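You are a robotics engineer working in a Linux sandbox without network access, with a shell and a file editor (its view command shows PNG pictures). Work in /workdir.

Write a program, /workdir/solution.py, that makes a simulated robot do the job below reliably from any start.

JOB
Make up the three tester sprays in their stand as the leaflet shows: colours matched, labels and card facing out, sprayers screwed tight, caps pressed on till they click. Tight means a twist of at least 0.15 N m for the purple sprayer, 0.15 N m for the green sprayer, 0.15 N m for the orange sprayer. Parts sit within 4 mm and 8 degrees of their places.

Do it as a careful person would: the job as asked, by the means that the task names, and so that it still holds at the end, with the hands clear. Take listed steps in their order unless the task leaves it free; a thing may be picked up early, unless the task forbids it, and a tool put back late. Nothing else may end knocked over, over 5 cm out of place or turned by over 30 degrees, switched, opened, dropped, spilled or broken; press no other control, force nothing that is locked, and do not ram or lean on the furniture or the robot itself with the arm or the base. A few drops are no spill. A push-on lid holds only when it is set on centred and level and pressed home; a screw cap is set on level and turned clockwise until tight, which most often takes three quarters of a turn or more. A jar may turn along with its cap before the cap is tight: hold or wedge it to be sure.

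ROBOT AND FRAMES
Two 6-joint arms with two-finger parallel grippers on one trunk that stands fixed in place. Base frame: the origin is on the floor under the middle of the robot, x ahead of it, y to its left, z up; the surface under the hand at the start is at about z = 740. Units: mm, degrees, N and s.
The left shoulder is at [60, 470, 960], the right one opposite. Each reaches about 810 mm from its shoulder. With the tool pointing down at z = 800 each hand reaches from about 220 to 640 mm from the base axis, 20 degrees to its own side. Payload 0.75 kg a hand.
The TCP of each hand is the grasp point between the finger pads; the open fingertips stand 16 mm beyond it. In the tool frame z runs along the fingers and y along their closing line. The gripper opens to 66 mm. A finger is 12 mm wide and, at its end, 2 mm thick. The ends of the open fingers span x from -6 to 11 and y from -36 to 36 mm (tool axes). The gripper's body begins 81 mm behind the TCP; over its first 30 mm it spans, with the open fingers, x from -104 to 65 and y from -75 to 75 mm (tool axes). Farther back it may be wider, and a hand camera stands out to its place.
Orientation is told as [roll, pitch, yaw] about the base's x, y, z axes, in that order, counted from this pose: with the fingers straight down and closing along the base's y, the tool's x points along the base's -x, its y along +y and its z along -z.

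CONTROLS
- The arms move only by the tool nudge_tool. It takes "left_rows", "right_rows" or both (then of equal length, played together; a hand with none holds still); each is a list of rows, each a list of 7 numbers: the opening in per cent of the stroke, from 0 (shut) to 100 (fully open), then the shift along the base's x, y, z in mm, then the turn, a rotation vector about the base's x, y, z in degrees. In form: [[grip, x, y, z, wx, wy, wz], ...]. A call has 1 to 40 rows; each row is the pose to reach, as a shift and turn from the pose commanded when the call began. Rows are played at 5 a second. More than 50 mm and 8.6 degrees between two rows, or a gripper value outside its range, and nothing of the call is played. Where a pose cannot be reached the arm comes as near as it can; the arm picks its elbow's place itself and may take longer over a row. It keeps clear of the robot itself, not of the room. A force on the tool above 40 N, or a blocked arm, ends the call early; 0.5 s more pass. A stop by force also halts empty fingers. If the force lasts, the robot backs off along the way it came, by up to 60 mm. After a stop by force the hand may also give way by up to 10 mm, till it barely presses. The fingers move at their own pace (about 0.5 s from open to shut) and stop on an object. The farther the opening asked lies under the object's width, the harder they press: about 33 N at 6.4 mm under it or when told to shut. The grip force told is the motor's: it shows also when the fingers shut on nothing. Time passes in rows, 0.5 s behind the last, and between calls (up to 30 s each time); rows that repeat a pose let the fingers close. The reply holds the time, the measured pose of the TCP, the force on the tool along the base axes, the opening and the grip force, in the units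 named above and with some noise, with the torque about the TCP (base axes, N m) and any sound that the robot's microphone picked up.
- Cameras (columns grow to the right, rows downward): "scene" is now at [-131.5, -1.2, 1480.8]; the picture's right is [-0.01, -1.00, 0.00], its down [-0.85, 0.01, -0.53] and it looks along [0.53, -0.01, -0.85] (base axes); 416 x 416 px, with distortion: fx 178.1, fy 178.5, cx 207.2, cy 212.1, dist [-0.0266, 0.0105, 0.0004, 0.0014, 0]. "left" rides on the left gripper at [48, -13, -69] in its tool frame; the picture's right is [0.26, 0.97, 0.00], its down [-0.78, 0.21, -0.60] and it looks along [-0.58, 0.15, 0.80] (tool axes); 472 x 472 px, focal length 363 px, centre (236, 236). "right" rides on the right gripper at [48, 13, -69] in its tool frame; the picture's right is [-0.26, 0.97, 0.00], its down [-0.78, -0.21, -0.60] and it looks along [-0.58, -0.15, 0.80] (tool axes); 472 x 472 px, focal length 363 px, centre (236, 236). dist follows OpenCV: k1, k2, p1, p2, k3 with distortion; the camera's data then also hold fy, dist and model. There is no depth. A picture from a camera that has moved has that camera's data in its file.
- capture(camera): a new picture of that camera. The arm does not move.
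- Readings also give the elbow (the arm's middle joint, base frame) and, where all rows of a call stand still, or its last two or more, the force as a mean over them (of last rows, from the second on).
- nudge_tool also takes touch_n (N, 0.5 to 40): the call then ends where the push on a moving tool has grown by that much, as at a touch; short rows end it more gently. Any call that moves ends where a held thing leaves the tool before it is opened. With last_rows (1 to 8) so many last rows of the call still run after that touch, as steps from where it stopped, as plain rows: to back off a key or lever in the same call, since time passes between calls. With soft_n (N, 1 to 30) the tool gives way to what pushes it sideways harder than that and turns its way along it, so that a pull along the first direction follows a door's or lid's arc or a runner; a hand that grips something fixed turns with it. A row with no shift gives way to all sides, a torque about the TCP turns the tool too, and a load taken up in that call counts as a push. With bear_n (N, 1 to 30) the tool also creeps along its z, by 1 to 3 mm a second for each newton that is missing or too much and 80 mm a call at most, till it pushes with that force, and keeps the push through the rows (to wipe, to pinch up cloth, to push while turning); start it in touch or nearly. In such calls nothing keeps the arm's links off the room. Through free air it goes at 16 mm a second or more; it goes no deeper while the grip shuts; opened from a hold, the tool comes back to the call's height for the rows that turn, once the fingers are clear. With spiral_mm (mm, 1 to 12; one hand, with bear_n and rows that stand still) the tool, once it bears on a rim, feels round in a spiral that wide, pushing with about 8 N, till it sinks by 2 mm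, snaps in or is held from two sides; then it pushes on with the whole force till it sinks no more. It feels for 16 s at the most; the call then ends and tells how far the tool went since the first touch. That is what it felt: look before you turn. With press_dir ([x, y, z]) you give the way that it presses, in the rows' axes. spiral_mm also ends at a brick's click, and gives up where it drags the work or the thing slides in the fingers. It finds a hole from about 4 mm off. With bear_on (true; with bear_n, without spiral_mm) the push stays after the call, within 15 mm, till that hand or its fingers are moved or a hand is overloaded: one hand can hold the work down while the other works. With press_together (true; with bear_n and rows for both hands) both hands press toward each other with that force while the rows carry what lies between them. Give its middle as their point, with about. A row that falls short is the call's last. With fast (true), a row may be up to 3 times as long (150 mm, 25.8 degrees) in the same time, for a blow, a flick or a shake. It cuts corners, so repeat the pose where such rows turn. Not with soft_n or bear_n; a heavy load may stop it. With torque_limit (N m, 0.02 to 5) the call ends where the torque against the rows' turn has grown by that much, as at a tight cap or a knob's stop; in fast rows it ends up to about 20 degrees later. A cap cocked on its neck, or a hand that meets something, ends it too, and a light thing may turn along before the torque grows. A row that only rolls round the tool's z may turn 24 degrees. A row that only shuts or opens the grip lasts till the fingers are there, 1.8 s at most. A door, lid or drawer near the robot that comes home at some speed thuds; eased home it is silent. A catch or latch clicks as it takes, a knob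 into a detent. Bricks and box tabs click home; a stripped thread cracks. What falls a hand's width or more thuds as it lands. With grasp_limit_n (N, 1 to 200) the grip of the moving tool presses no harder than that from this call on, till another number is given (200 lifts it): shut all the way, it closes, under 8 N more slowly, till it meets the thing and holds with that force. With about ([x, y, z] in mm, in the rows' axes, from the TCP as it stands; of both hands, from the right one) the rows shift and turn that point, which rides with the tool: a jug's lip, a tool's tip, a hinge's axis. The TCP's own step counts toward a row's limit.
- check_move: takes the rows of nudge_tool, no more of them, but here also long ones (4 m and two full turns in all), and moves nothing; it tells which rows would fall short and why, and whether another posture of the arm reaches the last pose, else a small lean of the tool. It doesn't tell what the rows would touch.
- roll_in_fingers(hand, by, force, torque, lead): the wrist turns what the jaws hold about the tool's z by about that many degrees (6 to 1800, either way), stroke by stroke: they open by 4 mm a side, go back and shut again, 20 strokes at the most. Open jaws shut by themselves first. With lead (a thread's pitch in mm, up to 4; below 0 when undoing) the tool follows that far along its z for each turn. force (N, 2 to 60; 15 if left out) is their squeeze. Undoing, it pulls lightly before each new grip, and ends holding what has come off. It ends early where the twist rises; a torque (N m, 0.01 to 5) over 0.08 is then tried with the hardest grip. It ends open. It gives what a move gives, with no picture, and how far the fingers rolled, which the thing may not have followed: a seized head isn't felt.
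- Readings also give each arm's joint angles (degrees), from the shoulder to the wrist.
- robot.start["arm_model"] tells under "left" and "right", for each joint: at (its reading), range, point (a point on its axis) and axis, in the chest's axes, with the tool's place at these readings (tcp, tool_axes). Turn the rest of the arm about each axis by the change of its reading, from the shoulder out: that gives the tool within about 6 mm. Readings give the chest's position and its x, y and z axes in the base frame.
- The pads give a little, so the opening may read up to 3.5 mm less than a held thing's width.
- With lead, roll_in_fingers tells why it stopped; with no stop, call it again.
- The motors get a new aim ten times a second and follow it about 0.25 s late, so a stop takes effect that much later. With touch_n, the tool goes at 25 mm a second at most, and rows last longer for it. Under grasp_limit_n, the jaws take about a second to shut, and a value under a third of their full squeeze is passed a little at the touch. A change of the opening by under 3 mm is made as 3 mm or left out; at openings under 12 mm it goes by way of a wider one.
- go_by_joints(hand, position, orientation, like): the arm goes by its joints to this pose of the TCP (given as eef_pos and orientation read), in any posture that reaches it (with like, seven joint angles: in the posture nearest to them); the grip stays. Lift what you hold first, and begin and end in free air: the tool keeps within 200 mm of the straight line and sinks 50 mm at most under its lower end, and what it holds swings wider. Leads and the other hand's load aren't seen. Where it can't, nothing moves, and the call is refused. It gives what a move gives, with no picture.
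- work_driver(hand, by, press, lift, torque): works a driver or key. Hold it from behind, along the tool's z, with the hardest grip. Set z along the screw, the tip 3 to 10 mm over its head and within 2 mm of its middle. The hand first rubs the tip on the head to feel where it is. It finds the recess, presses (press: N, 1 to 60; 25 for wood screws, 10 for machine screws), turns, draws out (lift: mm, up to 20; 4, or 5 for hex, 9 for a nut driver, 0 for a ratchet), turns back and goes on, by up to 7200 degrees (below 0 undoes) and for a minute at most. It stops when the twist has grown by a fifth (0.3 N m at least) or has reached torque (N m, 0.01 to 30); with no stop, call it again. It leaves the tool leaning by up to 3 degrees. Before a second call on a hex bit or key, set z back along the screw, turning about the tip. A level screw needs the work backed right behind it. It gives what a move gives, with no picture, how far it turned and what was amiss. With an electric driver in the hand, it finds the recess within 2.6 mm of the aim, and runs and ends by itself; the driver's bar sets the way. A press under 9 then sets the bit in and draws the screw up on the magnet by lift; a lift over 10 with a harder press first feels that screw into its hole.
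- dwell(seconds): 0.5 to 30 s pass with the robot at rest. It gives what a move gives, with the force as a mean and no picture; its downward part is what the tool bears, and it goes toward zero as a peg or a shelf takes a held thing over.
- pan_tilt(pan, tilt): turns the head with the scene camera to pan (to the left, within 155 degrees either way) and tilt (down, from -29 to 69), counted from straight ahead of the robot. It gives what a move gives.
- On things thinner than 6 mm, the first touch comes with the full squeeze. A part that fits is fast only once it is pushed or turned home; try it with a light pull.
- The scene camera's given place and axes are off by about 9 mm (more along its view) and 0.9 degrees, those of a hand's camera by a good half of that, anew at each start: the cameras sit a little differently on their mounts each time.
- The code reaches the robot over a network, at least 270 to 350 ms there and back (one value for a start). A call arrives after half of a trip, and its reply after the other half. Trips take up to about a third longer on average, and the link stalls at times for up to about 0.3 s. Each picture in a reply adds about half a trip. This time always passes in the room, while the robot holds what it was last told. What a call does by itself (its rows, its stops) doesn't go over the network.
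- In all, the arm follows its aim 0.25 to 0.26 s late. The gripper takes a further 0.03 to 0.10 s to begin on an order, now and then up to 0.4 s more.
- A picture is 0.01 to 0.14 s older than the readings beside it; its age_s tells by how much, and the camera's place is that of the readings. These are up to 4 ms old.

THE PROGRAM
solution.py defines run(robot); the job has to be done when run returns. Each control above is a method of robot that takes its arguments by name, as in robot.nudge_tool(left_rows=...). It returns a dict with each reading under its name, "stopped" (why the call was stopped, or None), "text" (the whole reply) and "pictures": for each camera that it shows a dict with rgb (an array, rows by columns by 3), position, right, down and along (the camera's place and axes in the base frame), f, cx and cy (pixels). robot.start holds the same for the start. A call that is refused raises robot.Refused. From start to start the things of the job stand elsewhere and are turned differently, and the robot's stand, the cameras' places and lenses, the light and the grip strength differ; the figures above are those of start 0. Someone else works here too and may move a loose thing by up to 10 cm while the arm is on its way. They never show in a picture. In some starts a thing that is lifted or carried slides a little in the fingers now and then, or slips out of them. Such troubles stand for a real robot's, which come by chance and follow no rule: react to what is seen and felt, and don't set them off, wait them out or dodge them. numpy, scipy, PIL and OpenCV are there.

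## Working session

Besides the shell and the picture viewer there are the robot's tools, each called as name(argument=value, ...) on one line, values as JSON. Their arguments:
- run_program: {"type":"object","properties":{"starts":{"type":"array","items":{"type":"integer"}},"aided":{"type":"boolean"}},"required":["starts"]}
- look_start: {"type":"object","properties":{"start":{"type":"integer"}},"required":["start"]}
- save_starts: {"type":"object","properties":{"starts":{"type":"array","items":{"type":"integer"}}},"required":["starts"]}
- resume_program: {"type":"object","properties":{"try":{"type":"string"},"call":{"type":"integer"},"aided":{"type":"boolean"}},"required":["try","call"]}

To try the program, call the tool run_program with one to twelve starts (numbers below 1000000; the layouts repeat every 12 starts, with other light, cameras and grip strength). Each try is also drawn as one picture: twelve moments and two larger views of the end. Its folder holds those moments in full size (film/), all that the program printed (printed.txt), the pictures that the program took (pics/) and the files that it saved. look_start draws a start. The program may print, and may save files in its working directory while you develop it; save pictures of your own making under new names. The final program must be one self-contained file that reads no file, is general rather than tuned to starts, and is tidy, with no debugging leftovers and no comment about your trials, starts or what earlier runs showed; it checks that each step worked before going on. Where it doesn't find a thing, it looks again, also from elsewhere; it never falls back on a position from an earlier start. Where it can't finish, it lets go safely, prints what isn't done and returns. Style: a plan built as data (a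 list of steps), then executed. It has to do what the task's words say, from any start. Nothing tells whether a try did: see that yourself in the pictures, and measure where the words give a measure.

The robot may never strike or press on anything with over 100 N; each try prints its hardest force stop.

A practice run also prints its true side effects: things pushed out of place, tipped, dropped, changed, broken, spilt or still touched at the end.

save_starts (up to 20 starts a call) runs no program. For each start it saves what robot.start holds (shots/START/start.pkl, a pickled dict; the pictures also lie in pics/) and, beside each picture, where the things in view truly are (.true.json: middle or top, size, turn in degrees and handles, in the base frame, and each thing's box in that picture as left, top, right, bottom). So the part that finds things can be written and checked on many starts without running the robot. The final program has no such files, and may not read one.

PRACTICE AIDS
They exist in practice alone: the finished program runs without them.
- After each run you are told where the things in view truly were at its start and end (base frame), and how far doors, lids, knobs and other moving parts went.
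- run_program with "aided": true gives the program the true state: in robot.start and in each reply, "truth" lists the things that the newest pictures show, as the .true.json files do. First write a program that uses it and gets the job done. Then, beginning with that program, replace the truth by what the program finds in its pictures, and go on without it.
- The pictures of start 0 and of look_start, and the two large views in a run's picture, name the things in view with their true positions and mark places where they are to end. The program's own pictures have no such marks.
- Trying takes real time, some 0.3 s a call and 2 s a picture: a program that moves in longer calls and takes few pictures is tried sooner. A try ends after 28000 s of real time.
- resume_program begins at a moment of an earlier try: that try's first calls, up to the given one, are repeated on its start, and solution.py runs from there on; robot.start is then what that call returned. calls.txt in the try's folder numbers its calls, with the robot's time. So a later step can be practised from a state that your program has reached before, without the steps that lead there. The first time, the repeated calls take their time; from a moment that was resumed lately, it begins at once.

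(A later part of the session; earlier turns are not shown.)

```bash
cd /workdir && cat src/e_arm.py src/f_plan.py
```

```text
# -------------------------------------------------------------------- arms

OPEN = 66.0
PARKED = np.array([0.0, -20, 110, 0, 90, 0])


def sag(hand, q):
    """How far the joints rest below their aim, for each row of joint angles."""
    def heights(angles):
        elbow, wrist, T = links(hand, angles)
        return np.stack([elbow[..., 2], wrist[..., 2], T[..., 2, 3]], -1)

    levers = np.degrees(heights(q[..., None, :] + 0.01 * np.eye(6)) - heights(q)[..., None, :]) / 10
    return np.sum(levers * [[0, 0, 0], [1.01, 1.22, 0.74], [0, 1.96, 0], [0, 0, 2.48], [0, 0, 1.96], [0, 0, 0]], -1)


def stiction(sags):
    """How far the aim must lead a joint to move it."""
    return [0.3, 0.13, 0.28, 0.15, 0.13, 0.33] + abs(sags) * [0, 0.52, 0.37, 0, 0, 0]


def subdivide(hand, path, pace):
    """The path of joint angles in steps that one row may make."""
    rows = [path[0]]
    for a, b in zip(path, path[1:]):
        T = forward(hand, np.linspace(a, b, 11))
        steps = offset(T[1:], T[:-1]) * 10 / pace
        rows += list(np.linspace(a, b, int(max(norm(steps[:, :3]).max() / 34, norm(steps[:, 3:]).max() / 6)) + 2)[1:])
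    return np.array(rows)


class Arm:
    """Moves one arm along true poses, making up for its sag and friction."""
    COMPLIANCE = np.array([0.3, 0.3, 0.3, 1.0, 1.0, 2.0])    # degrees for each N m

    def __init__(self, robot, hand, calibration):
        self.robot, self.hand, self.calibration = robot, hand, calibration
        self.opening, self.tweak, self.sounds = OPEN, np.zeros(6), []
        self.read(robot.start)
        self.aim, self.bias, self.trust = self.q + sag(hand, self.q), np.zeros(6), 0

    def read(self, reply):
        R = Rotation.from_euler("xyz", reply[self.hand + "_orientation"], degrees=True).as_matrix()
        self.q = inverse(self.hand, pose(reply[self.hand + "_eef_pos"], R * [-1, 1, -1])) + self.tweak
        self.gap, self.squeeze = reply[self.hand + "_finger_gap"], reply[self.hand + "_grasp_force"]
        self.force, self.torque = np.array(reply[self.hand + "_ft_force"]), np.array(reply[self.hand + "_ft_torque"])
        self.sounds.append(str(reply.get("heard", "")))

    @property
    def T(self):
        return self.calibration.tool(self.hand, self.q)

    @property
    def parked(self):
        return abs(self.q - PARKED).max() < 6

    def angles(self, T):
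        return self.calibration.angles(self.hand, T)

    def bodies(self, q):
        """The arm as an obstacle, at these joint angles."""
        elbow, wrist, _ = links(self.hand, q)
        tool = self.calibration.tool(self.hand, q)
        limbs = [Body("limb", None, pose(a, along(b - a)), LIMB) for a, b in ((SHOULDER[self.hand], elbow), (elbow, wrist))]
        return finger_bodies(tool, self.gap) + [Body("palm", None, tool, PALM)] + limbs

    def reset(self, q):
        """Goes to these joint angles by an absolute order, after which the aim is known exactly."""
        aim, side = q + sag(self.hand, q), SIDE[self.hand]
        T = forward(self.hand, aim)
        angles = Rotation.from_matrix(T[:3, :3] * [-1, 1, -1]).as_euler("xyz", degrees=True)
        like = np.insert(q * [side, 1, 1, side, 1, side], 2, 0)
        try:
            self.read(self.robot.go_by_joints(hand=self.hand, position=T[:3, 3].tolist(), orientation=angles.tolist(),
                                              like=like.tolist()))
            self.aim, self.trust = aim, 3
        except self.robot.Refused:
            self.aim, self.trust = self.q + sag(self.hand, self.q), 0
        self.bias = np.zeros(6)

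    def give_way(self, why):
        self.reset(self.q)
        raise Trouble(f"the {self.hand} arm {why}")

    def play(self, aims, **options):
        aims = subdivide(self.hand, [self.aim, *aims], 1.38)[1:]
        for first in range(0, len(aims), 25):
            some = aims[first:first + 25]
            twists = offset(forward(self.hand, some), forward(self.hand, self.aim))
            rows = np.c_[np.full(len(some), 100 * self.opening / OPEN), twists].tolist()
            reply = self.robot.nudge_tool(**{self.hand + "_rows": rows}, **options)
            self.read(reply)
            self.aim = some[-1]
            if reply["stopped"] or "out of reach" in reply["text"]:
                self.give_way(reply["stopped"] or "fell short")

    def follow(self, path, pace=1.0, push=None, **options):
        """Goes through these joint angles; push is a force and torque (N, N m) to bear at the same time."""
        rows = subdivide(self.hand, [self.q, *path], pace)
        moves, sags = np.diff(rows, axis=0), sag(self.hand, rows)
        ways = np.clip(np.r_[moves[:1], moves] / 0.04, -1, 1)
        aims = rows + sags + ways * stiction(sags) + self.bias
        if push is not None:
            J = jacobian(self.hand, rows[-1])
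            aims[1:] += self.COMPLIANCE * (np.degrees(J[:3].T @ push[:3]) / 1000 + J[3:].T @ push[3:])
        self.play(aims, **options)
        lag = norm(self.T[:3, 3] - self.calibration.tool(self.hand, rows[-1])[:3, 3])
        if lag > 30:
            self.give_way("did not get there")
        if push is None and lag < 4 + 8 / (1 + self.trust):
            self.trust = min(self.trust + 1, 4)
            self.bias += (abs(moves[-1]) > 0.1) * np.clip(rows[-1] - self.q, -0.6, 0.6) / self.trust

    def line(self, T, step=12.0, **options):
        """Goes straight to a pose."""
        start = self.T
        twist = offset(T, start)
        count = int(max(norm(twist[:3]) / step, norm(twist[3:]) / 5)) + 1
        path = self.angles(np.array([nudged(start, twist * (k + 1) / count) for k in range(count)]))
        if leeway(path).min() < -3:
            raise Trouble(f"the {self.hand} arm cannot reach there")
        self.follow(path, **options)

    def settle(self, T, within=0.7, point=(0, 0, 0), tries=4):
        """Goes to a pose, and corrects till a point of the tool is that near its place."""
        for _ in range(tries):
            self.line(T)
            if norm(carry(self.T, point) - carry(T, point)) < within:
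                break

    def jaws(self, opening, force=200):
        self.opening = opening
        rest = self.q + sag(self.hand, self.q) + self.bias
        self.play(np.tile(rest, (3 if opening else 6, 1)), grasp_limit_n=force)

    def look(self):
        view = View(self.hand, self.robot.capture(camera=self.hand)["pictures"][self.hand], self.gap)
        self.tweak, self.q = self.tweak + view.q - self.q, view.q
        self.calibration.pose_view(view)
        return view


# ---------------------------------------------------------------- planning

PAD = np.array([3.2, 0, 15.4])    # the middle between the fingertips, in the tool frame
BACK_OFF = 36.0
ROUND = ("cartridge", "sprayer", "cap")


def finger_balls():
    rows = []
    for back in (0, 3, 6.5, 10.5, 15, 20, 26, 33, 41, 50, 60, 72, 86):
        wide = min(back, 65)
        xs, ys = np.linspace(-1.2 - 0.358 * wide, 8.6 + 0.202 * wide, 4), np.linspace(0.099 * wide, 2 + 0.437 * wide, 3)
        rows += [(x, y, 15.4 - back, 0.05 * back) for x in xs for y in ys if x in xs[[0, 3]] or y != ys[1]]
    return np.array(rows)


FINGER_BALLS = finger_balls()
BODY_BALLS = np.array([(x, y, -91, 14) for x in (-12, 5) for y in range(-66, 67, 22)]
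                      + [(x, 0, -107, 27) for x in (-45, -65, -88)] + [(53.5, y, -82, 17) for y in (-12, 12)]
                      + [(28, 0, -98, 18), (0, -25, -122, 30), (0, 25, -122, 30), (0, 0, -160, 40), (0, 0, -200, 42)], float)


def hand_balls(gap):
    """Balls (x, y, z, radius in the tool frame) that cover the gripper."""
    finger = FINGER_BALLS + [0, gap / 2, 0, 0]
    return np.r_[finger, finger * [1, -1, 1, 1], BODY_BALLS]


def part_balls(part):
    """Balls (in the part's frame) that roughly fill it."""
    balls = []
    for block in part.shape.blocks:
        radius = min(max(block[3:6].min(), 2.5), 11)
        spans = np.maximum(block[3:6] - radius, 0)
        grid = itertools.product(*(np.linspace(-s, s, int(np.ceil(2 * s / max(radius, 6))) + 1) for s in spans))
        balls += [(*block[:3] + point, radius) for point in grid]
    return np.array(balls)


class Grasps:
    """The ways to hold a kind of part. Along the second axis of poses lie those that its symmetry makes alike."""
    SECTIONS = {    # height on the part, width there, reaches of the fingertips past that place, cost
        "bottle": [(85, 22, (7,), 0)],
        "cartridge": [(40.5, 21.2, (3, 6), 0), (26, 14.3, (3,), 2)],
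        "sprayer": [(13, 30.8, (3, 8), 0), (18, 30.8, (7,), 0.2), (5, 30.8, (5,), 0.4), (-15, 3.6, (6,), 5),
                    (-40, 3.6, (6,), 7)],
        "cap": [(15, 25.5, (3, 8), 0), (8, 25.5, (5,), 0.5)]}

    def __init__(self, kind):
        leans, turns = np.arange(-170.0, 181, 10), np.arange(0, 360.0, 15)
        if kind == "card":
            ways = [(pose([0, y, 48], rz(turn) @ ry(180 - lean)), 1, 8, abs(y) / 40)
                    for y in (-40, -20, 0, 20, 40) for turn in (90, -90) for lean in leans if abs(lean) < 85]
            turns = np.zeros(1)
        else:
            ways = [(pose(height * UP, ry(180 - lean)), width, reach, cost + (reach < 4) * 0.7)
                    for height, width, reaches, cost in self.SECTIONS[kind] for reach in reaches for lean in leans
                    if kind != "bottle" or abs(lean) < 95]
        poses = np.array([T @ pose(reach * UP - PAD) for T, _, reach, _ in ways])
        self.widths, self.costs = np.array([(width, cost) for _, width, _, cost in ways]).T
        self.poses = pose(R=rz(turns)) @ poses[:, None]
        if kind == "bottle":
            self.poses = self.poses.reshape(-1, 1, 4, 4)
            self.widths, self.costs = np.repeat(self.widths, len(turns)), np.repeat(self.costs, len(turns))
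        shape = SHAPES[kind, None if kind == "card" else 0]
        for k, (T, width) in enumerate(zip(self.poses[:, 0], self.widths)):
            balls = hand_balls(width + 3)
            if (shape.distance(carry(T, balls[:, :3])) - balls[:, 3] * (balls[:, 2] < -25)).min() < 1.2:
                self.costs[k] = np.inf


GRASPS = {kind: Grasps(kind) for kind in ("bottle", "cartridge", "sprayer", "cap", "card")}
LIFT = {"bottle": 40, "cartridge": 48, "sprayer": 85, "cap": 32, "card": 36}
TOPMOST = {"bottle": 90, "cartridge": 42, "sprayer": 22, "cap": 23}    # the highest place for a grip
Leg = collections.namedtuple("Leg", "cost hand first last width place")    # first, last: the grasp at both ends


class Planner:
    """Chooses grasps, ways and viewpoints that keep clear of what is on the bench."""

    def __init__(self, calibration, bodies, clutter):
        self.calibration, self.bodies, self.clutter = calibration, bodies, clutter

    def beside(self, bodies):
        return Planner(self.calibration, self.bodies + bodies, self.clutter)

    def without(self, bodies):
        return Planner(self.calibration, [b for b in self.bodies if b not in bodies], self.clutter)

    def room(self, T, balls, skip=(), most=30.0):
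        """For each pose, how far these balls stay from all else. The table and the stand may be brushed."""
        points = carry(T.reshape(-1, 4, 4), balls[:, :3]).reshape(-1, 3)
        radii = np.resize(balls[:, 3], len(points))
        room = np.minimum(points[:, 2] - TABLE + 3, self.clutter.distance(points)) - radii
        for body in self.bodies:
            if body not in skip:
                near = np.flatnonzero(norm(points - body.middle) < body.radius + radii + most)
                local = carry(inv(body.T), points[near])
                close = np.maximum(body.shape.bounds[0] - local, local - body.shape.bounds[1]).max(1) < radii[near] + most
                near, apart = near[close], body.shape.distance(local[close]) + (body.kind == "stand")
                room[near] = np.minimum(room[near], apart - radii[near])
        return np.minimum(room.reshape(*T.shape[:-2], len(balls)).min(-1), most)

    def forearm_room(self, hand, q):
        elbow, wrist, _ = links(hand, q)
        return self.room(pose([wrist + share * (elbow - wrist) for share in (0.2, 0.45, 0.7, 1)]), np.array([[0, 0, 0, 34.0]])).min(0)

    def access(self, hand, T, width, lift, skip):
        """The cost of holding something with the tool at each of these poses; infinite where it cannot be done.

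        With skip None, only the table counts as an obstacle.
        """
        balls, cost = hand_balls(width + 9), np.full(len(T), np.inf)
        ok = np.flatnonzero((T[:, 2, 2] < 0.05) & (norm(T[:, :3, 3] - HAND * T[:, :3, 2] - SHOULDER[hand]) < 615))
        room = np.minimum((T[ok, 2, :3] @ balls[:, :3].T - balls[:, 3]).min(1) + T[ok, 2, 3] - TABLE + 3, 14)
        ok, room = ok[room > 1.5], room[room > 1.5]
        stops = np.array([T[ok], T[ok] @ pose(-BACK_OFF * UP), shifted(T[ok], lift * UP)])
        q = self.calibration.angles(hand, stops)
        spare = np.where(np.ptp(q, axis=0).max(1) < 50, leeway(q).min(0), -1)
        for back in (0, BACK_OFF / 2, BACK_OFF) if skip is not None else ():
            alive = (room > 1.5) & (spare > 2)
            room[alive] = np.minimum(room[alive], self.room(stops[0, alive] @ pose(-back * UP), balls, skip, 14))
        if skip is not None:
            room = np.minimum(room, self.forearm_room(hand, q[0]))
        tilt = angle(T[ok, :3, 2], -UP)
        cost[ok] = np.where((room > 1.5) & (spare > 2), 12 / room.clip(1) + 8 / spare.clip(1) + (tilt / 55) ** 2
                            + (T[ok, 2, 1] / 0.4) ** 2 + abs(q[0, :, 5]) / 250, np.inf)
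        return cost

    def grasp_costs(self, part, place, skip):
        """Costs by hand, way and turn of holding the part at this place."""
        grasps, lift = GRASPS[part.kind], LIFT[part.kind] if place[2, 3] > TABLE + 3 and place[2, 2] > 0.5 else 25
        costs = np.full((2,) + grasps.poses.shape[:2], np.inf)
        for hand, cost in zip(HANDS, costs):
            for width in np.unique(grasps.widths):
                ways = (grasps.widths == width) & np.isfinite(grasps.costs)
                T = (place @ grasps.poses[ways]).reshape(-1, 4, 4)
                cost[ways] = self.access(hand, T, width, lift, skip).reshape(-1, cost.shape[1])
        return costs + grasps.costs[:, None] / 2

    def free_spots(self, part, count):
        """Places on the table with room round them, spread out, those nearest to both arms first."""
        spots = np.array(list(itertools.product(range(270, 640, 20), range(-500, 300, 20), [TABLE])))
        room = self.room(pose(spots), np.array([[0, 0, 90, 0.0], [0, 0, 60, 0], [0, 0, 130, 0]]), [part], 90)
        flat = pose(spots + 87 * UP)
        room = np.minimum(room, self.room(flat, np.array([[0, 0, 0, 0.0]]), [part], 90))
        for body in self.bodies:
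            if body is not part:
                room = np.minimum(room, body.shape.distance(carry(inv(body.T), spots + 12 * UP)))
        worth = np.where(room > 42, room.clip(0, 75) * 3 - norm(spots[:, :2] - [320, 0]), -np.inf)
        chosen = []
        while len(chosen) < count and worth.max() > -np.inf:
            chosen.append(spots[worth.argmax()])
            worth[norm(spots - chosen[-1]) < 50 + 15 * len(chosen)] = -np.inf
        return chosen

    def rests(self, part):
        """Poses at which the part may be put down on its way."""
        if part.kind == "card":
            return [b.T @ pose(FOOT_FLOOR * UP, rz(turn)) for b in self.bodies if b.kind == "foot" for turn in (0, 180)]
        rests = []
        for spot in self.free_spots(part, 6):
            if part.kind != "sprayer":
                rests += [pose(spot, rz(turn)) for turn in (range(0, 360, 45) if part.kind == "bottle" else [0])]
            if part.kind == "sprayer" or (part.kind in ROUND and part.axis[2] < 0.7):
                lying = pose(part.shape.blocks[:, 3].max() * UP, ry(90)) @ pose(-part.shape.blocks[0, 2] * UP)
                rests += [pose(spot, rz(turn)) @ lying for turn in range(0, 360, 60)]
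        balls = part_balls(part)
        return [rest for rest in rests if self.room(shifted(rest, 8 * UP), balls, [part]) > 6]

    def best_rest(self, part, hand, grasp, width):
        """The rest that suits this grasp best, and the tool's pose there."""
        rests = np.reshape(self.rests(part), (-1, 1, 4, 4))
        poses = rests @ pose(R=rz(np.arange(0, 360 if part.kind in ROUND else 1, 15.0))) @ grasp
        costs = self.access(hand, poses.reshape(-1, 4, 4), width, 25, [part])
        if costs.min(initial=np.inf) == np.inf:
            return None
        rest, turn = np.unravel_index(costs.argmin(), poses.shape[:2])
        return rests[rest, 0], poses[rest, turn]

    def route(self, part, goal):
        """The first leg of the cheapest way to the goal or, with no goal, to any rest."""
        places = [part.T] + [goal] * (goal is not None)
        costs = [self.grasp_costs(part, T, [part]) for T in places]
        checked = set(range(len(places)))
        if costs[0].min() < np.inf and (goal is None or (costs[0].min(2) + costs[1].min(2)).min() > 12):
            places += self.rests(part)
            costs += [self.grasp_costs(part, T, None) for T in places[len(costs):]]
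        while True:
            best = np.array([c.min(2).ravel() for c in costs])
            legs = np.array([(b + best).min(1) for b in best]) + 3
            legs[:, 0] = np.inf
            left = np.where((np.arange(len(places)) == 1) | (goal is None), 0, np.inf)
            for _ in range(3):
                left = np.minimum(left, (legs + left).min(1))
            stops = [(legs[0] + left).argmin()]
            while 0 < left[stops[-1]] < np.inf:
                stops.append((legs[stops[-1]] + left).argmin())
            if checked.issuperset(stops):
                break
            for k in set(stops) - checked:
                costs[k] = self.grasp_costs(part, places[k], [part])
                checked.add(k)
        to, grasps = stops[0], GRASPS[part.kind]
        hand, way = np.unravel_index((best[0] + best[to]).argmin(), costs[0].shape[:2])
        ends = [grasps.poses[way, costs[k][hand, way].argmin()] for k in (0, to)]
        return Leg(legs[0, to] + left[to], HANDS[hand], *ends, grasps.widths[way], places[to])

    def last_resort(self, part):
        """The roomiest grasp of all, be it shallow or slanting, for a part that no regular one reaches."""
        height, width, _, _ = Grasps.SECTIONS[part.kind][0]
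        rng, balls, best = np.random.default_rng(0), hand_balls(width + 7), Leg(np.inf, *[None] * 5)
        limits = np.array([[-200, -200, -22, height], [200, 200, 22, TOPMOST[part.kind]]])    # turn, lean, slant, height
        for hand in HANDS:
            ways = rng.uniform(*limits, (12000, 4))
            for spread in 0.75 ** np.arange(7):
                turn, lean, slant, level = ways.T
                grasps = pose(np.outer(level, UP), rz(turn) @ ry(180 - lean) @ rx(slant)) @ pose(4 * UP - PAD)
                T = part.T @ grasps
                stops = np.array([T, T @ pose(-BACK_OFF * UP), shifted(T, 35 * UP)])
                q = self.calibration.angles(hand, stops)
                ok = np.flatnonzero((leeway(q).min(0) > 2) & (np.ptp(q, axis=0).max(1) < 50) & (T[:, 2, 2] < 0))[:700]
                room = self.room(stops[:, ok], balls, [part], 8).min(0)
                cost = 8 - room + abs(slant[ok]) / 10 + (level[ok] - height) / 8
                order = np.argsort(cost)[:15]
                if len(ok) and room[order[0]] > -3 and cost.min() < best.cost:
                    best = Leg(cost.min(), hand, grasps[ok[order[0]]], None, width, None)
                ways = (ways[ok[order]] + spread * rng.normal(0, (8, 6, 5, 2), (25, len(order), 4))).reshape(-1, 4).clip(*limits)
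                if not len(ways):
                    break
        return best

    def stroke(self, sprayer):
        """The hand and its grasps, five degrees apart, for the best clockwise stroke on the collar."""
        best = (np.inf, None, None)
        for hand, lean in itertools.product(HANDS, (0, 10, 20, 30, 40, 50, 60, -30, -45)):
            grasps = pose(R=rz(np.arange(540, 0, -5.0))) @ pose(11 * UP, ry(180 - lean)) @ pose(6 * UP - PAD)
            cost = self.access(hand, sprayer.T @ grasps, 35, 10, [sprayer])
            spin = self.calibration.angles(hand, sprayer.T @ grasps)[:, 5]
            for count, first in itertools.product((11, 16, 21, 26), range(72)):
                span = slice(first, first + count)
                value = cost[span].max() + 100 / count + 100 * (abs(np.diff(spin[span])).max() > 30)
                if value < best[0]:
                    best = (value, hand, grasps[span])
        if best[0] > 100:
            raise Trouble(f"no hand can turn the {sprayer}")
        return best[1:]

    def poke(self, cap):
        """The hand and its pose for pressing on the middle of the cap's top with shut fingers."""
        poses = cap.T @ np.array([pose(25 * UP, rz(turn) @ ry(180 - lean)) @ pose(-PAD - [np.sign(lean) * 4.9, 0, 0])
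                                  for turn in range(0, 360, 15) for lean in range(0, 61, 10)])
        costs = np.array([self.access(hand, poses, 0, 20, [cap]) for hand in HANDS])
        if not np.isfinite(costs.min()):
            raise Trouble(f"no hand can press the {cap}")
        hand, best = np.unravel_index(costs.argmin(), costs.shape)
        return HANDS[hand], inv(cap.T) @ poses[best]

    def way(self, hand, start, end, balls, skip=()):
        """Joint angles to go through from start to end with these balls on the tool, and whether that way is clear."""
        def raised(q, by):
            return np.clip(q - by * np.array([0, 1, -0.35, 0, -0.65, 0]), JOINT_LOW + 1, JOINT_HIGH - 1)

        lifts = (0, 6, 13, 22, 34)
        paths = [[start, raised(start, a), raised(end, b), end] for a in lifts for b in lifts]
        paths += [[start, raised(start, a), np.r_[start[0], PARKED[1:]], np.r_[end[0], PARKED[1:]], raised(end, a), end]
                  for a in lifts[1:4]]
        worth = []
        for path in paths:
            rows = subdivide(hand, path, 0.6)
            T = self.calibration.tool(hand, rows)
            room = np.minimum(self.room(T, balls, skip), self.forearm_room(hand, rows))
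            steps = norm(np.diff(T[:, :3, 3], axis=0))
            gone = np.r_[0, np.cumsum(steps)]
            wanted = np.minimum(28, np.minimum(room[0] + 0.25 * gone, room[-1] + 0.25 * (gone[-1] - gone)) - 2)
            worth.append((min(0, (room - wanted).min()), -len(T), room[1:-1].min(initial=30) - min(room[0], room[-1], 4)))
        best = max(range(len(paths)), key=lambda k: worth[k])
        return paths[best][1:], worth[best][2] > -3

    def viewpoint(self, part, points, arms, taken, facing=None, far=(165, 215, 280)):
        """The hand and joint angles for a good look at the points, from another side than the eyes already taken."""
        target, best = points.mean(0), (-np.inf, None, None)
        eyes = np.array([target + rz(turn) @ ry(90 - height)[:, 2] * distance for turn in range(0, 360, 20)
                         for height in (25, 40, 55, 72) for distance in far])
        others = [b for b in self.bodies if b is not part and norm(b.middle - target) < b.radius + 200]
        worth = np.array([np.mean(~np.any([b.shape.hides(carry(inv(b.T), points), carry(inv(b.T), eye)) for b in others]
                                          + [self.clutter.distance(points + 0.2 * (eye - points)) < 0], 0)) for eye in eyes])
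        worth -= norm(eyes - target) / 600 + sum(np.exp(-(angle(eyes - target, eye - target) / 35) ** 2) for eye in taken)
        if facing is not None:
            worth += 1.5 * np.minimum(unit(eyes - target) @ facing, 0.7)
        for hand, arm in arms.items():
            T = np.array([[aim_camera(hand, eye, target, spin) for spin in (0, 70, -70, 140, -140)] for eye in eyes])
            q = self.calibration.angles(hand, T)
            value = np.where(leeway(q) > 5, worth[:, None] - abs(q - arm.q).max(-1) / 400, -np.inf)
            value -= 0.15 * arm.parked
            for k in zip(*np.unravel_index(np.argsort(-value, axis=None)[:150], value.shape)):
                if value[k] > best[0] and min(self.room(T[k], hand_balls(OPEN)), self.forearm_room(hand, q[k])) > 24:
                    best = (value[k], hand, q[k])
        if best[1] is None:
            raise Trouble(f"there is no way to look at the {part}")
        return best[1:]
```

```bash
cd /workdir && cat src/b1_shape.py src/b2_models.py src/b3_view.py
```

```text
# ------------------------------------------------------------------ shapes

GREY, RED = 3, 4    # picture channels after those of the three colours


class Shape:
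    """Convex solids, and the edges that a picture shows of them."""
    FACES = 20

    def __init__(self):
        self.planes = np.zeros((0, self.FACES, 4))
        self.blocks = np.zeros((0, 7))    # middle, half sizes, radius of the upright corners
        self.edges = np.zeros((0, 7))     # point, direction, channel
        self.limbs = []                   # x, y, radius, lower z, upper z, channel

    def solid(self, corners, radius=0.0):
        planes = np.unique(ConvexHull(corners).equations.round(4), axis=0)
        self.planes = np.r_[self.planes, [np.resize(planes, (self.FACES, 4))]]
        low, high = np.min(corners, 0), np.max(corners, 0)
        self.blocks = np.r_[self.blocks, [[*(high + low) / 2, *(high - low) / 2, radius]]]

    def line(self, a, b, channel=GREY, pitch=5):
        a, b = np.array(a, float), np.array(b, float)
        n = max(2, round(norm(b - a) / pitch))
        points = a + (b - a) * np.linspace(0.5 / n, 1 - 0.5 / n, n)[:, None]
        self.edges = np.r_[self.edges, np.c_[points, np.tile([*unit(b - a), channel], (n, 1))]]

    def loop(self, corners, channel=GREY):
        for a, b in zip(corners, np.roll(corners, 1, axis=0)):
            self.line(a, b, channel)

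    def frame(self, xs, ys, z):
        self.loop([(xs[0], ys[0], z), (xs[1], ys[0], z), (xs[1], ys[1], z), (xs[0], ys[1], z)])

    def patch(self, x, ys, zs, channel):
        self.loop([(x, ys[0], zs[0]), (x, ys[1], zs[0]), (x, ys[1], zs[1]), (x, ys[0], zs[1])], channel)

    def ring(self, radius, z, channel=GREY, at=(0, 0), n=28):
        R = rz(np.arange(n) * 360 / n)
        self.edges = np.r_[self.edges, np.c_[R[..., 0] * radius + [*at, z], R[..., 1], np.full(n, channel)]]

    def box(self, xs, ys, zs, top=True, sides=True):
        self.solid(list(itertools.product(xs, ys, zs)))
        if top:
            self.frame(xs, ys, zs[1])
        for corner in itertools.product(xs, ys) if sides else ():
            self.line((*corner, zs[0]), (*corner, zs[1]))

    def cylinder(self, radius, zs, channel=GREY, rims=(0, 1)):
        around = rz(np.arange(16) * 22.5)[..., 0] * radius
        self.solid(np.concatenate([around + z * UP for z in zs]), radius)
        self.limbs.append((0, 0, radius, *zs, channel))
        for k in rims:
            self.ring(radius, zs[k], channel)

    def outline(self, eye):
        """The edges with the limbs of the round sides, as seen from eye."""
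        edges = [self.edges]
        for x, y, radius, low, high, channel in self.limbs:
            to_eye = eye - [x, y, 0]
            swing = np.degrees(np.arccos(min(1, radius / max(norm(to_eye[:2]), 1e-6))))
            n = max(3, round((high - low) / 3))
            for side in (-swing, swing):
                edge = np.tile([*(rz(heading(to_eye) + side)[:, 0] * radius + [x, y, 0]), 0, 0, 1, channel], (n, 1))
                edge[:, 2] = np.linspace(low, high, n + 2)[1:-1]
                edges.append(edge)
        return np.concatenate(edges)

    def hides(self, points, eye, grow=-0.25):
        """Which of the points the solids hide from eye."""
        ray, middles = eye - points, self.blocks[:, :3]
        share = np.clip(np.einsum("nsi,ni->ns", middles - points[:, None], ray) / norm(ray)[:, None] ** 2, 0, 1)
        passing = norm(points[:, None] + share[..., None] * ray[:, None] - middles)
        n, s = np.nonzero(passing < norm(self.blocks[:, 3:6]) + max(grow, 0))
        planes = self.planes[s]
        start = np.einsum("kfi,ki->kf", planes[..., :3], points[n]) + planes[..., 3] - grow
        slope = np.einsum("kfi,ki->kf", planes[..., :3], ray[n]) + 1e-9
        enter = np.where(slope < 0, -start / slope, 0).max(1, initial=0)
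        leave = np.where(slope > 0, -start / slope, 1).min(1, initial=1)
        hidden = np.zeros(len(points), bool)
        hidden[n[enter < leave]] = True
        return hidden

    def distance(self, points):
        """How far the points are from the solids; below zero inside."""
        nearest = np.full(len(points), np.inf)
        for block in self.blocks:
            x, y, z = (abs(points - block[:3]) - block[3:6] + [block[6], block[6], 0]).T
            flat = np.hypot(np.maximum(x, 0), np.maximum(y, 0)) + np.minimum(np.maximum(x, y), 0) - block[6]
            apart = np.hypot(np.maximum(flat, 0), np.maximum(z, 0)) + np.minimum(np.maximum(flat, z), 0)
            nearest = np.minimum(nearest, apart)
        return nearest

    def bounds(self):
        return (self.blocks[:, :3] - self.blocks[:, 3:6]).min(0), (self.blocks[:, :3] + self.blocks[:, 3:6]).max(0)

    def waist(self):
        """The middle height of a round shape's coloured part."""
        painted = [limb[3:5] for limb in self.limbs if limb[5] != GREY]
        return (np.min(painted) + np.max(painted)) / 2


def finger_shape(side):
    """A finger in the tool frame, with its inner tip at y = 0."""
    shape, mirror = Shape(), np.array([1, side, 1])
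    shape.solid(mirror * [(-1.2, 0, 15.4), (8.6, 0, 15.4), (-1.2, 2, 15.4), (8.6, 2, 15.4), (-24.6, 6.5, -50),
                          (21.8, 6.5, -50), (-24.6, 30.6, -50), (21.8, 30.6, -50)])
    shape.solid(mirror * np.array(list(itertools.product((-30, 28), (6, 31), (-75, -41)))))
    for a, b in (((0, 0, 15.4), (7.4, 0, 15.4)), ((-1.2, 0, 15.4), (-13.86, 3.5, -20)),
                 ((8.56, 2, 15.4), (15.72, 17.47, -20))):
        shape.line(mirror * a, mirror * b, pitch=2)
    return shape


def palm_shape():
    shape = Shape()
    for extent in (((-26, 19), (-80, 80), (-105, -77)), ((-115, -20), (-25, 25), (-134, -80)),
                   ((28, 70), (-29, 29), (-100, -65)), ((-42, 42), (-55, 55), (-240, -100))):
        shape.box(*extent, False, False)
    return shape


def limb_shape():
    shape = Shape()
    shape.cylinder(42, (-30, 330), rims=())
    return shape


FINGER, PALM, LIMB = {side: finger_shape(side) for side in (-1, 1)}, palm_shape(), limb_shape()
POCKET_YS, POCKET_FLOOR, POCKET_TOP = (75.0, 0.0, -75.0), 6.0, 30.0
SLOT_X, SLOT_FLOOR, SLOT_TOP = 51.2, 83.0, 102.0
FOOT_FLOOR = 5.0
NECK_TOP, FLANGE, COLLAR_TOP = 92.0, 36.2, 23.8


def stand_shape(colours):
    """Its origin is on the table under the middle pocket, and it faces -x."""
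    shape = Shape()
    shape.box((-36.2, 61.8), (-115.1, 115.1), (0, 3.6), sides=False)
    for side in (-1, 1):
        shape.box((0, 24), (side * 115, side * 137.1), (0, 3), False, False)
        shape.ring(4.8, 5.4, at=(11.9, side * 127.1), n=12)
    for y, colour in zip(POCKET_YS, colours):
        for wall in ((23.5, 27), (-27, -23.5)):
            shape.box(wall, (y - 27, y + 27), (0, POCKET_TOP), False, False)
            shape.box((-27, 27), np.add(wall, y), (0, POCKET_TOP), False, False)
        for half in (23.5, 27):
            shape.frame((-half, half), (y - half, y + half), POCKET_TOP)
        shape.patch(-27.3, (y - 23.4, y + 23.4), (8.4, 25.8), colour)
    shape.box((45, 57.2), (-59.7, 59.7), (0, 83))
    shape.box((46.3, 56), (-55.5, 55.5), (83, SLOT_TOP))
    shape.frame((48.8, 53.5), (-53, 53), SLOT_TOP)
    return shape


def foot_shape():
    shape = Shape()
    shape.box((-14.4, 14.4), (-58.4, 58.4), (0, 2.8), sides=False)
    shape.box((-4.8, 4.8), (-55.6, 55.6), (2.8, 24))
    return shape


def rack_shape(half_width, height, bore):
    shape = Shape()
    shape.box((-84.8, 84.8), (-half_width, half_width), (0, height))
    for x in (-60, 0, 60):
        shape.ring(bore, height, at=(x, 0), n=16)
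    return shape


def card_shape():
    shape = Shape()
    shape.box((-0.5, 0.5), (-50, 50), (0, 55), False, False)
    shape.patch(-0.6, (-49.9, 49.9), (27.8, 54), RED)
    shape.patch(0.6, (-50, 50), (0, 55), GREY)
    for a, b in itertools.pairwise([(-50, 27), (-50, 0), (50, 0), (50, 27)]):
        shape.line((-0.6, *a), (-0.6, *b))
    return shape


def bottle_shape(colour):
    """Its label faces -x and follows the round corners."""
    shape, flat, corner = Shape(), 12.3, 8.7
    middles = [rz(a) @ [flat, flat, 0] for a in (0, 90, 180, 270)]
    shape.solid([m + rz(90 * k + a)[:, 0] * corner + z * UP
                 for k, m in enumerate(middles) for a in (0, 30, 60, 90) for z in (0, 70)], corner)
    shape.limbs += [(*m[:2], corner, 6, 64, GREY) for m in middles]
    shape.cylinder(11.3, (76, NECK_TOP), rims=(1,))
    shape.ring(8.5, NECK_TOP)
    if colour is not None:
        bend = [(-19.9, 17.1), (-21.3, 13), (-21.3, -13), (-19.9, -17.1)]
        shape.loop([(*xy, 26.3) for xy in bend] + [(*xy, 63.6) for xy in bend[::-1]], colour)
    return shape


def cartridge_shape(colour):
    shape = Shape()
    shape.cylinder(7.15, (0, FLANGE), colour, rims=(0,))
    shape.cylinder(10.6, (FLANGE, 44), colour)
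    return shape


def sprayer_shape(colour):
    """Its origin is in the collar's open end."""
    shape = Shape()
    shape.cylinder(15.4, (0, COLLAR_TOP), colour)
    shape.cylinder(9.65, (COLLAR_TOP, 30), rims=(1,))
    shape.cylinder(7, (30, 43.4), rims=(1,))
    shape.cylinder(1.8, (-57, 0), rims=())
    return shape


def cap_shape(colour):
    """Its origin is in the open end."""
    shape = Shape()
    shape.cylinder(12.75, (0, 25), colour)
    return shape


SHAPES = {("foot", None): foot_shape(), ("low rack", None): rack_shape(18, 22, 8.3), ("card", None): card_shape(),
          ("high rack", None): rack_shape(22, 60, 4), ("stand", None): stand_shape((0, 1, 2)),
          ("bottle", None): bottle_shape(None)}
SHAPES.update({(kind, colour): make(colour) for colour in range(3) for kind, make in (
    ("bottle", bottle_shape), ("cartridge", cartridge_shape), ("sprayer", sprayer_shape), ("cap", cap_shape))})

# ---------------------------------------------------------------- pictures

class View:
    """A picture of a hand camera, with the pose that the arm read for it."""

    def __init__(self, hand, picture, gap):
        self.hand, self.gap, self.rgb = hand, gap, picture["rgb"]
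        self.f, self.centre = picture["f"], np.array([picture["cx"], picture["cy"]]) - 0.5
        axes = np.transpose([picture["right"], picture["down"], picture["along"]])
        self.T = pose(picture["position"], Rotation.from_matrix(axes).as_matrix())
        self.tool = self.T @ inv(MOUNT[hand])
        self.q = inverse(hand, self.tool)
        self.channels, self.hues, self.tints, self.bold = split_colours(self.rgb)
        self.other_arm = []

    @property
    def eye(self):
        return self.T[:3, 3]

    def project(self, points):
        c = (points - self.eye) @ self.T[:3, :3]
        return c[..., :2] / np.maximum(c[..., 2:], 1e-3) * self.f + self.centre

    def rays(self, pixels):
        flat = (np.asarray(pixels, float) - self.centre) / self.f
        return unit(np.concatenate([flat, np.ones_like(flat[..., :1])], -1) @ self.T[:3, :3].T)

    def frames(self, pixels, margin=4):
        return ((pixels > margin) & (pixels < np.array(self.rgb.shape[1::-1]) - 1 - margin)).all(-1)

    def fingers(self):
        return finger_bodies(self.tool, self.gap)

    def shows(self, points, bodies, own=None):
        """Which points are in the picture, and hidden neither by the bodies nor by the robot."""
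        shown = self.frames(self.project(points))
        for body in self.fingers() + self.other_arm + bodies:
            if shown.any() and body.may_hide(points[shown], self.eye):
                back, grow = inv(body.T), -0.25 if body.shape is own else 0.8
                shown[shown] = ~body.shape.hides(carry(back, points[shown]), carry(back, self.eye), grow)
        return shown

    def clear(self):
        """A map that is 1 where the fingers leave the view free."""
        size = self.rgb.shape[1::-1]
        coarse = np.stack(np.meshgrid(*(np.arange(3.5, n, 8) for n in size)), -1)
        free = np.ones(coarse.shape[:2], bool)
        for finger in self.fingers():
            back = inv(finger.T)
            far = carry(back, self.eye + 300 * self.rays(coarse).reshape(-1, 3))
            free &= ~finger.shape.hides(far, carry(back, self.eye), 1.5).reshape(free.shape)
        return cv2.resize(free.astype(np.float32), size, interpolation=cv2.INTER_NEAREST)

    def pick(self, image, pixels):
        """The image's values at the pixels, and 0 outside it."""
        inside = self.frames(pixels, 0)
        column, row = np.moveaxis(np.where(inside[..., None], pixels, 0).round().astype(int), -1, 0)
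        return image[row, column] * inside

    def sample(self, pixels, channel):
        return ndimage.map_coordinates(self.channels[channel], [pixels[..., 1], pixels[..., 0]], order=1, mode="nearest")


def split_colours(rgb):
    """Channels purple, green, orange, grey, red in units of the table's brightness; maps of strong and of pale hues."""
    smooth = cv2.GaussianBlur(rgb.astype(np.float32), (0, 0), 0.7)
    light = smooth.mean(2)
    pale = smooth[(light > np.percentile(light, 60)) & (np.ptp(smooth, axis=2) < 0.45 * light)]
    white = np.median(pale, axis=0) if len(pale) else np.full(3, light.max())
    r, g, b = np.moveaxis(smooth / white, 2, 0)
    grey = np.sqrt((r + g + b) / 3 + 0.02) * 1.6
    channels = np.array([1.6 * (b - g), 1.6 * (g - b), r - b, grey, 1.2 * (r - g)], np.float32)
    hue, purity, value = np.moveaxis(cv2.cvtColor(np.dstack([r, g, b]).astype(np.float32), cv2.COLOR_RGB2HSV), 2, 0)
    hues, tints = np.full((2,) + light.shape, GREY, np.uint8)
    for channel, middle, spread, least in ((0, 266, 24, 0.27), (1, 102, 25, 0.33), (2, 26, 12, 0.48), (RED, 358, 12, 0.5)):
        alike = (abs(wrap(hue - middle)) < spread) & (purity * value > 0.1)
        hues[alike & (purity > least)] = tints[alike & (purity > least * 0.45)] = channel
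    return channels, hues, tints, cv2.dilate(((purity > 0.3) | (value < 0.45)).astype(np.uint8), np.ones((7, 7)))


class Body:
    """A thing with a shape and a pose."""

    def __init__(self, kind, colour, T, shape=None):
        self.kind, self.colour, self.T = kind, colour, T
        self.shape = shape or SHAPES[kind, colour]

    def __str__(self):
        return self.kind if self.colour is None else f"{COLOURS[self.colour]} {self.kind}"

    @property
    def p(self):
        return self.T[:3, 3]

    @property
    def axis(self):
        return self.T[:3, 2]

    @property
    def middle(self):
        return carry(self.T, np.mean(self.shape.bounds, 0))

    @property
    def core(self):
        """The middle of its first solid."""
        return carry(self.T, self.shape.blocks[0, :3])

    @property
    def radius(self):
        return norm(np.subtract(*self.shape.bounds)) / 2

    def may_hide(self, points, eye):
        rays, to_middle = unit(points - eye), self.middle - eye
        return bool((norm(np.cross(rays, to_middle)) < self.radius + 1).any())

    def at(self, T):
        return Body(self.kind, self.colour, T, self.shape)


def finger_bodies(tool, gap):
    return [Body("finger", None, tool @ pose([0, side * gap / 2, 0]), FINGER[side]) for side in (-1, 1)]


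class Edges:
    """A body's edges in one view, matched with the steps that the picture has near them."""

    def __init__(self, body, view, others):
        self.body, self.view = body, view
        edges = body.shape.outline(carry(inv(body.T), view.eye))
        others = [b for b in others if b is not body]
        self.shown = view.shows(carry(body.T, edges[:, :3]), [body] + others, body.shape)
        self.local = edges[self.shown]

    def locate(self):
        """Places the edges in the picture."""
        view, T = self.view, self.body.T
        self.local = self.body.shape.outline(carry(inv(T), view.eye))[self.shown]
        self.points = carry(T, self.local[:, :3])
        self.pixels = view.project(self.points)
        self.tangent = unit(view.project(self.points + 0.1 * self.local[:, 3:6] @ T[:3, :3].T) - self.pixels)
        self.normal = self.tangent[:, ::-1] * [1, -1]

    def steps(self, reach):
        """How steep the picture is across each edge, within reach pixels to either side."""
        self.locate()
        self.across = np.arange(-reach - 1, reach + 1.01, 0.5)
        grid = (self.pixels[:, None, None] + self.across[:, None, None] * self.normal[:, None, None]
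                + np.array([-1.5, 0, 1.5])[:, None] * self.tangent[:, None, None])
        profile = np.zeros(grid.shape[:2])
        for channel in np.unique(self.local[:, 6]):
            rows = self.local[:, 6] == channel
            profile[rows] = self.view.sample(grid[rows], int(channel)).mean(2)
        self.across = self.across[2:-2]
        return abs(profile[:, 4:] - profile[:, :-4])

    def match(self, reach):
        steep = self.steps(reach + 1)
        peak = (steep[:, 1:-1] >= steep[:, :-2]) & (steep[:, 1:-1] > steep[:, 2:])
        worth = peak * np.minimum(steep[:, 1:-1], 0.25) * np.exp(-(self.across[1:-1] / (0.8 * reach)) ** 2)
        rows, k = np.arange(len(steep)), worth.argmax(1) + 1
        before, top, after = (steep[rows, k + d] for d in (-1, 0, 1))
        place = self.across[k] + 0.25 * np.clip((after - before) / np.maximum(2 * top - before - after, 1e-6), -1, 1)
        self.found = self.pixels + place[:, None] * self.normal
        self.trust = peak.any(1) * np.clip((top - 0.025) / 0.12, 0, 1)

    def misses(self):
        """Pixels between the edges and their matches, and their change with a twist of the body."""
        self.locate()
        view = self.view
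        c = (self.points - view.eye) @ view.T[:3, :3]
        slope = np.c_[self.normal, -np.sum(self.normal * c[:, :2], 1) / c[:, 2]] @ view.T[:3, :3].T * view.f / c[:, 2:]
        return np.sum((self.pixels - self.found) * self.normal, 1), slope

    def twist_rows(self, slope, origin):
        return np.c_[slope, np.radians(np.cross(self.points - origin, slope))]

    def weights(self, miss, reach):
        """Weak and stray matches count little, and no single view counts without bound."""
        weight = self.trust / (1 + (miss / (0.5 * reach)) ** 2) ** 2
        return 4 * weight / (1 + weight.sum() / 60)

    def agreement(self):
        """For each edge point, how clearly the picture has a step right there (0 to 1)."""
        self.match(3)
        return self.trust * np.exp(-(self.misses()[0] / 1.3) ** 2)


def fit_together(guesses, views, others, reaches, play=0.0):
    """Moves bodies till their edges lie on those in the views, and tells how well each then agrees.

    guesses pairs each body with how far it may be off: six figures, or a 6 x 6 information matrix.
    The views after the first may be off by play.
    """
    bodies, starts = zip(*((body, body.T) for body, _ in guesses))
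    eyes, first = [view.T for view in views], 6 * len(bodies)
    info = block_diag(*(np.diag(np.power(s, -2.0)) if np.ndim(s) == 1 else s for _, s in guesses),
                      np.diag(np.repeat([1e-3] + [play + 1e-3] * (len(views) - 1), 3) ** -2))
    x = np.zeros(len(info))
    for step, reach in enumerate(reaches):
        if step % 2 == 0:
            seen = [(i, k, Edges(body, view, others)) for i, body in enumerate(bodies) for k, view in enumerate(views)]
            seen = [(i, k, edges) for i, k, edges in seen if len(edges.local) >= 8]
        for _, _, edges in seen:
            edges.match(reach)
        for _ in range(2):
            H, g = info.copy(), info @ x
            for i, k, edges in seen:
                miss, slope = edges.misses()
                rows, weight = np.zeros((len(miss), len(x))), edges.weights(miss, reach)
                rows[:, 6 * i:6 * i + 6] = edges.twist_rows(slope, bodies[i].p)
                rows[:, first + 3 * k:first + 3 * k + 3] = -slope
                H += rows.T @ (rows * weight[:, None])
                g += rows.T @ (weight * miss)
            x -= np.linalg.solve(H, g)
            for body, start, twist in zip(bodies, starts, x[:first].reshape(-1, 6)):
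                body.T = nudged(start, twist)
            for view, eye, shift in zip(views, eyes, x[first:].reshape(-1, 3)):
                view.T = shifted(eye, shift)
    agreements = [[edges.agreement() for i, _, edges in seen if bodies[i] is body] for body in bodies]
    for view, eye in zip(views, eyes):
        view.T = eye
    return [np.concatenate(agreement).mean() if agreement else 0.0 for agreement in agreements]


def fit(body, views, others, spread, reaches=(6, 4, 2.5, 2), play=0.0):
    return fit_together([(body, spread)], views, others, reaches, play)[0]
```

```bash
cd /workdir && cat dev/rec.py dev/full.py dev/ed.py dev/sm.py
```

```text
# ---- dev recorder
import pickle,time,traceback,base64,zlib
np.set_printoptions(precision=1,suppress=True,linewidth=200)
class Rec:
    def __init__(s,robot):
        global REC
        REC=s;s.robot=robot;s.Refused=robot.Refused;s.start=robot.start;s.log=[('start',{},s.slim(robot.start),0)];s.t0=time.time();s.looks=[];s.snaps={};s.truth=None;s.job=None;s.base=0;s.clock=0
    def slim(s,o):
        o={k:v for k,v in o.items() if k not in('pictures','arm_model')}
        if 'text' in o: o['text']='\n'.join(l for l in o['text'].split('\n') if l.split(':')[0] not in o and 'joints allow' not in l)
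        return o
    def __getattr__(s,name):
        def call(**k):
            try: o=getattr(s.robot,name)(**k)
            except s.Refused as e:
                s.log.append((name,k,{'refused':str(e)},time.time()-s.t0));raise
            s.log.append((name,k,s.slim(o),time.time()-s.t0));s.truth=o.get('truth') if name=='capture' else None;s.clock=o.get('clock',s.clock)
            if s.log[-1][2].get('text','').strip() and name!='capture': print('   [%d] >>'%s.n,s.log[-1][2]['text'].strip()[:300].replace('\n',' / '))
            if 'heard' in o: print('   [%d] heard'%s.n,o['heard'])
            return o
        return call
    @property
    def n(s): return s.base+len(s.log)-1
    def save(s): pickle.dump(dict(log=s.log,looks=s.looks,snaps=s.snaps,field=s.job.planner.clutter.field.astype(np.float16) if s.job and s.job.planner else None),open('log.pkl','wb'))
def bodies_state(job): return [(b.kind,b.colour,b.T.copy()) for b in job.bodies]
def snap(tag):
    j=REC.job;c=j.calibration;K=c.KEPT
    if j.planner is None or tag.startswith('park') or any(s['call']==REC.n for s in REC.snaps.values()): return
    tag=str(REC.n)+' '+tag
    REC.snaps[tag]=dict(call=REC.n,x=c.x[:K].copy(),info=np.linalg.inv(np.linalg.inv(c.info)[:K,:K]),bodies=bodies_state(j),pockets=j.pockets,
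        arms={h:{k:v for k,v in a.__dict__.items() if k not in('robot','calibration')} for h,a in j.arms.items()},extra=dict(clicked=set(j.clicked)),doubted=[j.bodies.index(b) for b in j.doubted])
    for a in REC.snaps[tag]['arms'].values(): a['sounds']=[s for s in a['sounds'] if s]
    print(f'== {tag} t={REC.clock:.0f}')
def restore(job,blob):
    S,filled=pickle.loads(zlib.decompress(base64.b64decode(blob)));c=job.calibration;c.x=np.array(S['x']);c.mean=c.x.copy();c.info=np.array(S['info']);REC.base=S['call']
    job.bodies[:]=[Body(k,col,np.array(T)) for k,col,T in S['bodies']];job.stand=job.bodies[0];job.pockets=S['pockets'];job.__dict__.update(S['extra']);job.doubted={job.bodies[i] for i in S['doubted']};job.stand.shape=stand_shape(job.pockets)
    for h,a in job.arms.items(): a.__dict__.update(S['arms'][h])
    C=Clutter.__new__(Clutter);C.field=ndimage.distance_transform_edt(~filled,10.)-5;job.planner=Planner(c,job.bodies,C)
_look=Arm.look
def look(arm):
    v=_look(arm);REC.looks.append(dict(call=REC.n,hand=v.hand,gap=v.gap,T=v.T.copy(),tool=v.tool.copy(),bodies=bodies_state(REC.job),truth=REC.truth));return v
Arm.look=look
TNAMES={**{('bottle',i):b+' tester bottle' for i,b in enumerate(('lavender','lime','sandal'))},('card',None):'tester card',
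 **{(k,i):c+n for i,c in enumerate(COLOURS) for n,k in((' scent cartridge','cartridge'),(' sprayer','sprayer'),(' spray cap','cap'))}}
def note(what,part=None,**k):
    s=f'[{REC.n}] {what} {part or ""} '+' '.join(f'{a}={v:.2f}' if isinstance(v,(float,np.floating)) else f'{a}={v}' for a,v in k.items())
    for t in REC.truth or []:
        if part is not None and t['name']==TNAMES.get((part.kind,part.colour)):
            s+=f" TRUE mine-{part.middle-t['centre']} tilt {t['tilt']}/{angle(part.axis,UP):.1f} yaw {t['yaw']:.0f}"+(f"/{wrap(heading(part.T[:3,0])-90):.0f}" if part.kind in('bottle','card') else '')
    print(s)
def tr(part):
    for t in REC.log[-1][2].get('truth') or []:
        if t['name']==TNAMES.get((part.kind,part.colour)): return f"{t['centre']} y{t['yaw']:.0f} t{t['tilt']}"
def run(robot):
  import io,sys
  r=Rec(robot);plan=PLAN;out=sys.stdout;sys.stdout=open('out.txt','w')
  try:
    j=r.job=Job(r)
    if BLOB:
        restore(j,BLOB);plan=PLAN[FIRST:]
    undone=j.work(plan[:LAST])
  except Exception: undone=['CRASH'];traceback.print_exc(file=sys.stdout)
  finally: r.save();sys.stdout.close();sys.stdout=out
  print('UNDONE',undone,'setbacks',open('out.txt').read().count('Setback'))
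def sub(f,a,b):
    f='/workdir/'+f;s=open(f).read();assert s.count(a)>=1,(f,a);open(f,'w').write(s.replace(a,b,1))
def between(f,a,b,new):
    f='/workdir/'+f;s=open(f).read();i=s.index(a);j=s.index(b,i) if b else len(s);open(f,'w').write(s[:i]+new+s[j:])
A,B1,B2,B3,C,D,E,F,G,H,I=['src/'+n+'.py' for n in 'a_kin b1_shape b2_models b3_view c_calib d_find e_arm f_plan g_bench h_job i_plan'.split()]
"""compact summary of dev logs: python3 dev/sm.py RUNPREFIX"""
import sys,glob,re,pickle
for d in sorted(glob.glob(f'/workdir/runs/{sys.argv[1]}*')):
    o=[];m=0;lo=9;jam=0
    for l in open(d+'/out.txt'):
        w=l.split()
        if not w: continue
        if 'Setback' in l: o.append('\n   !! '+l[9:].strip()+' ');continue
        if '>>' in l and 'go_by' not in l: o.append('{'+l.strip()[:90]+'}');continue
        if w[0][0]!='[' or len(w)<2: 
            if w[0]!='==': o.append(l.strip()[:150])
            continue
        k=w[1];g=lambda n:re.search(' '+n+r'=(\[[^\]]*\]|\S+)',l).group(1)
        if k=='route': o.append(f"{w[0]}{w[2][0]}{w[3][:4] if w[2]!='card' else 'ard'}:{g('hand')[0]}{float(g('lean')):.0f}");m=0;lo=9
        elif k=='approach' and float(g('score'))<.5: o.append('ap'+g('score'))
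        elif k=='measure':
            m+=1;lo=min(lo,float(g('score')))
            if g('k')!='0': o.append('slid'+g('k'))
        elif k=='put': o.append(f"m{m}"+(f"lo{lo}" if lo<.45 else '')+(f"p{g('score')}" if float(g('score'))<.55 else ''))
        elif k=='tight': o.append(f"T{g('n')}{g('last')}".replace(' ',''))
        elif k=='screwed': o.append('r'+g('rise'))
        elif k=='heard': o.append(w[2])
        elif k=='inspect' and float(g('score'))<.5: o.append('in'+g('score'))
        elif k in('locate','spotted','lost','identified','last','loose','suspect'): o.append(w[0]+' '.join(w[1:5]))
    print(d[-12:],' '.join(o))
```

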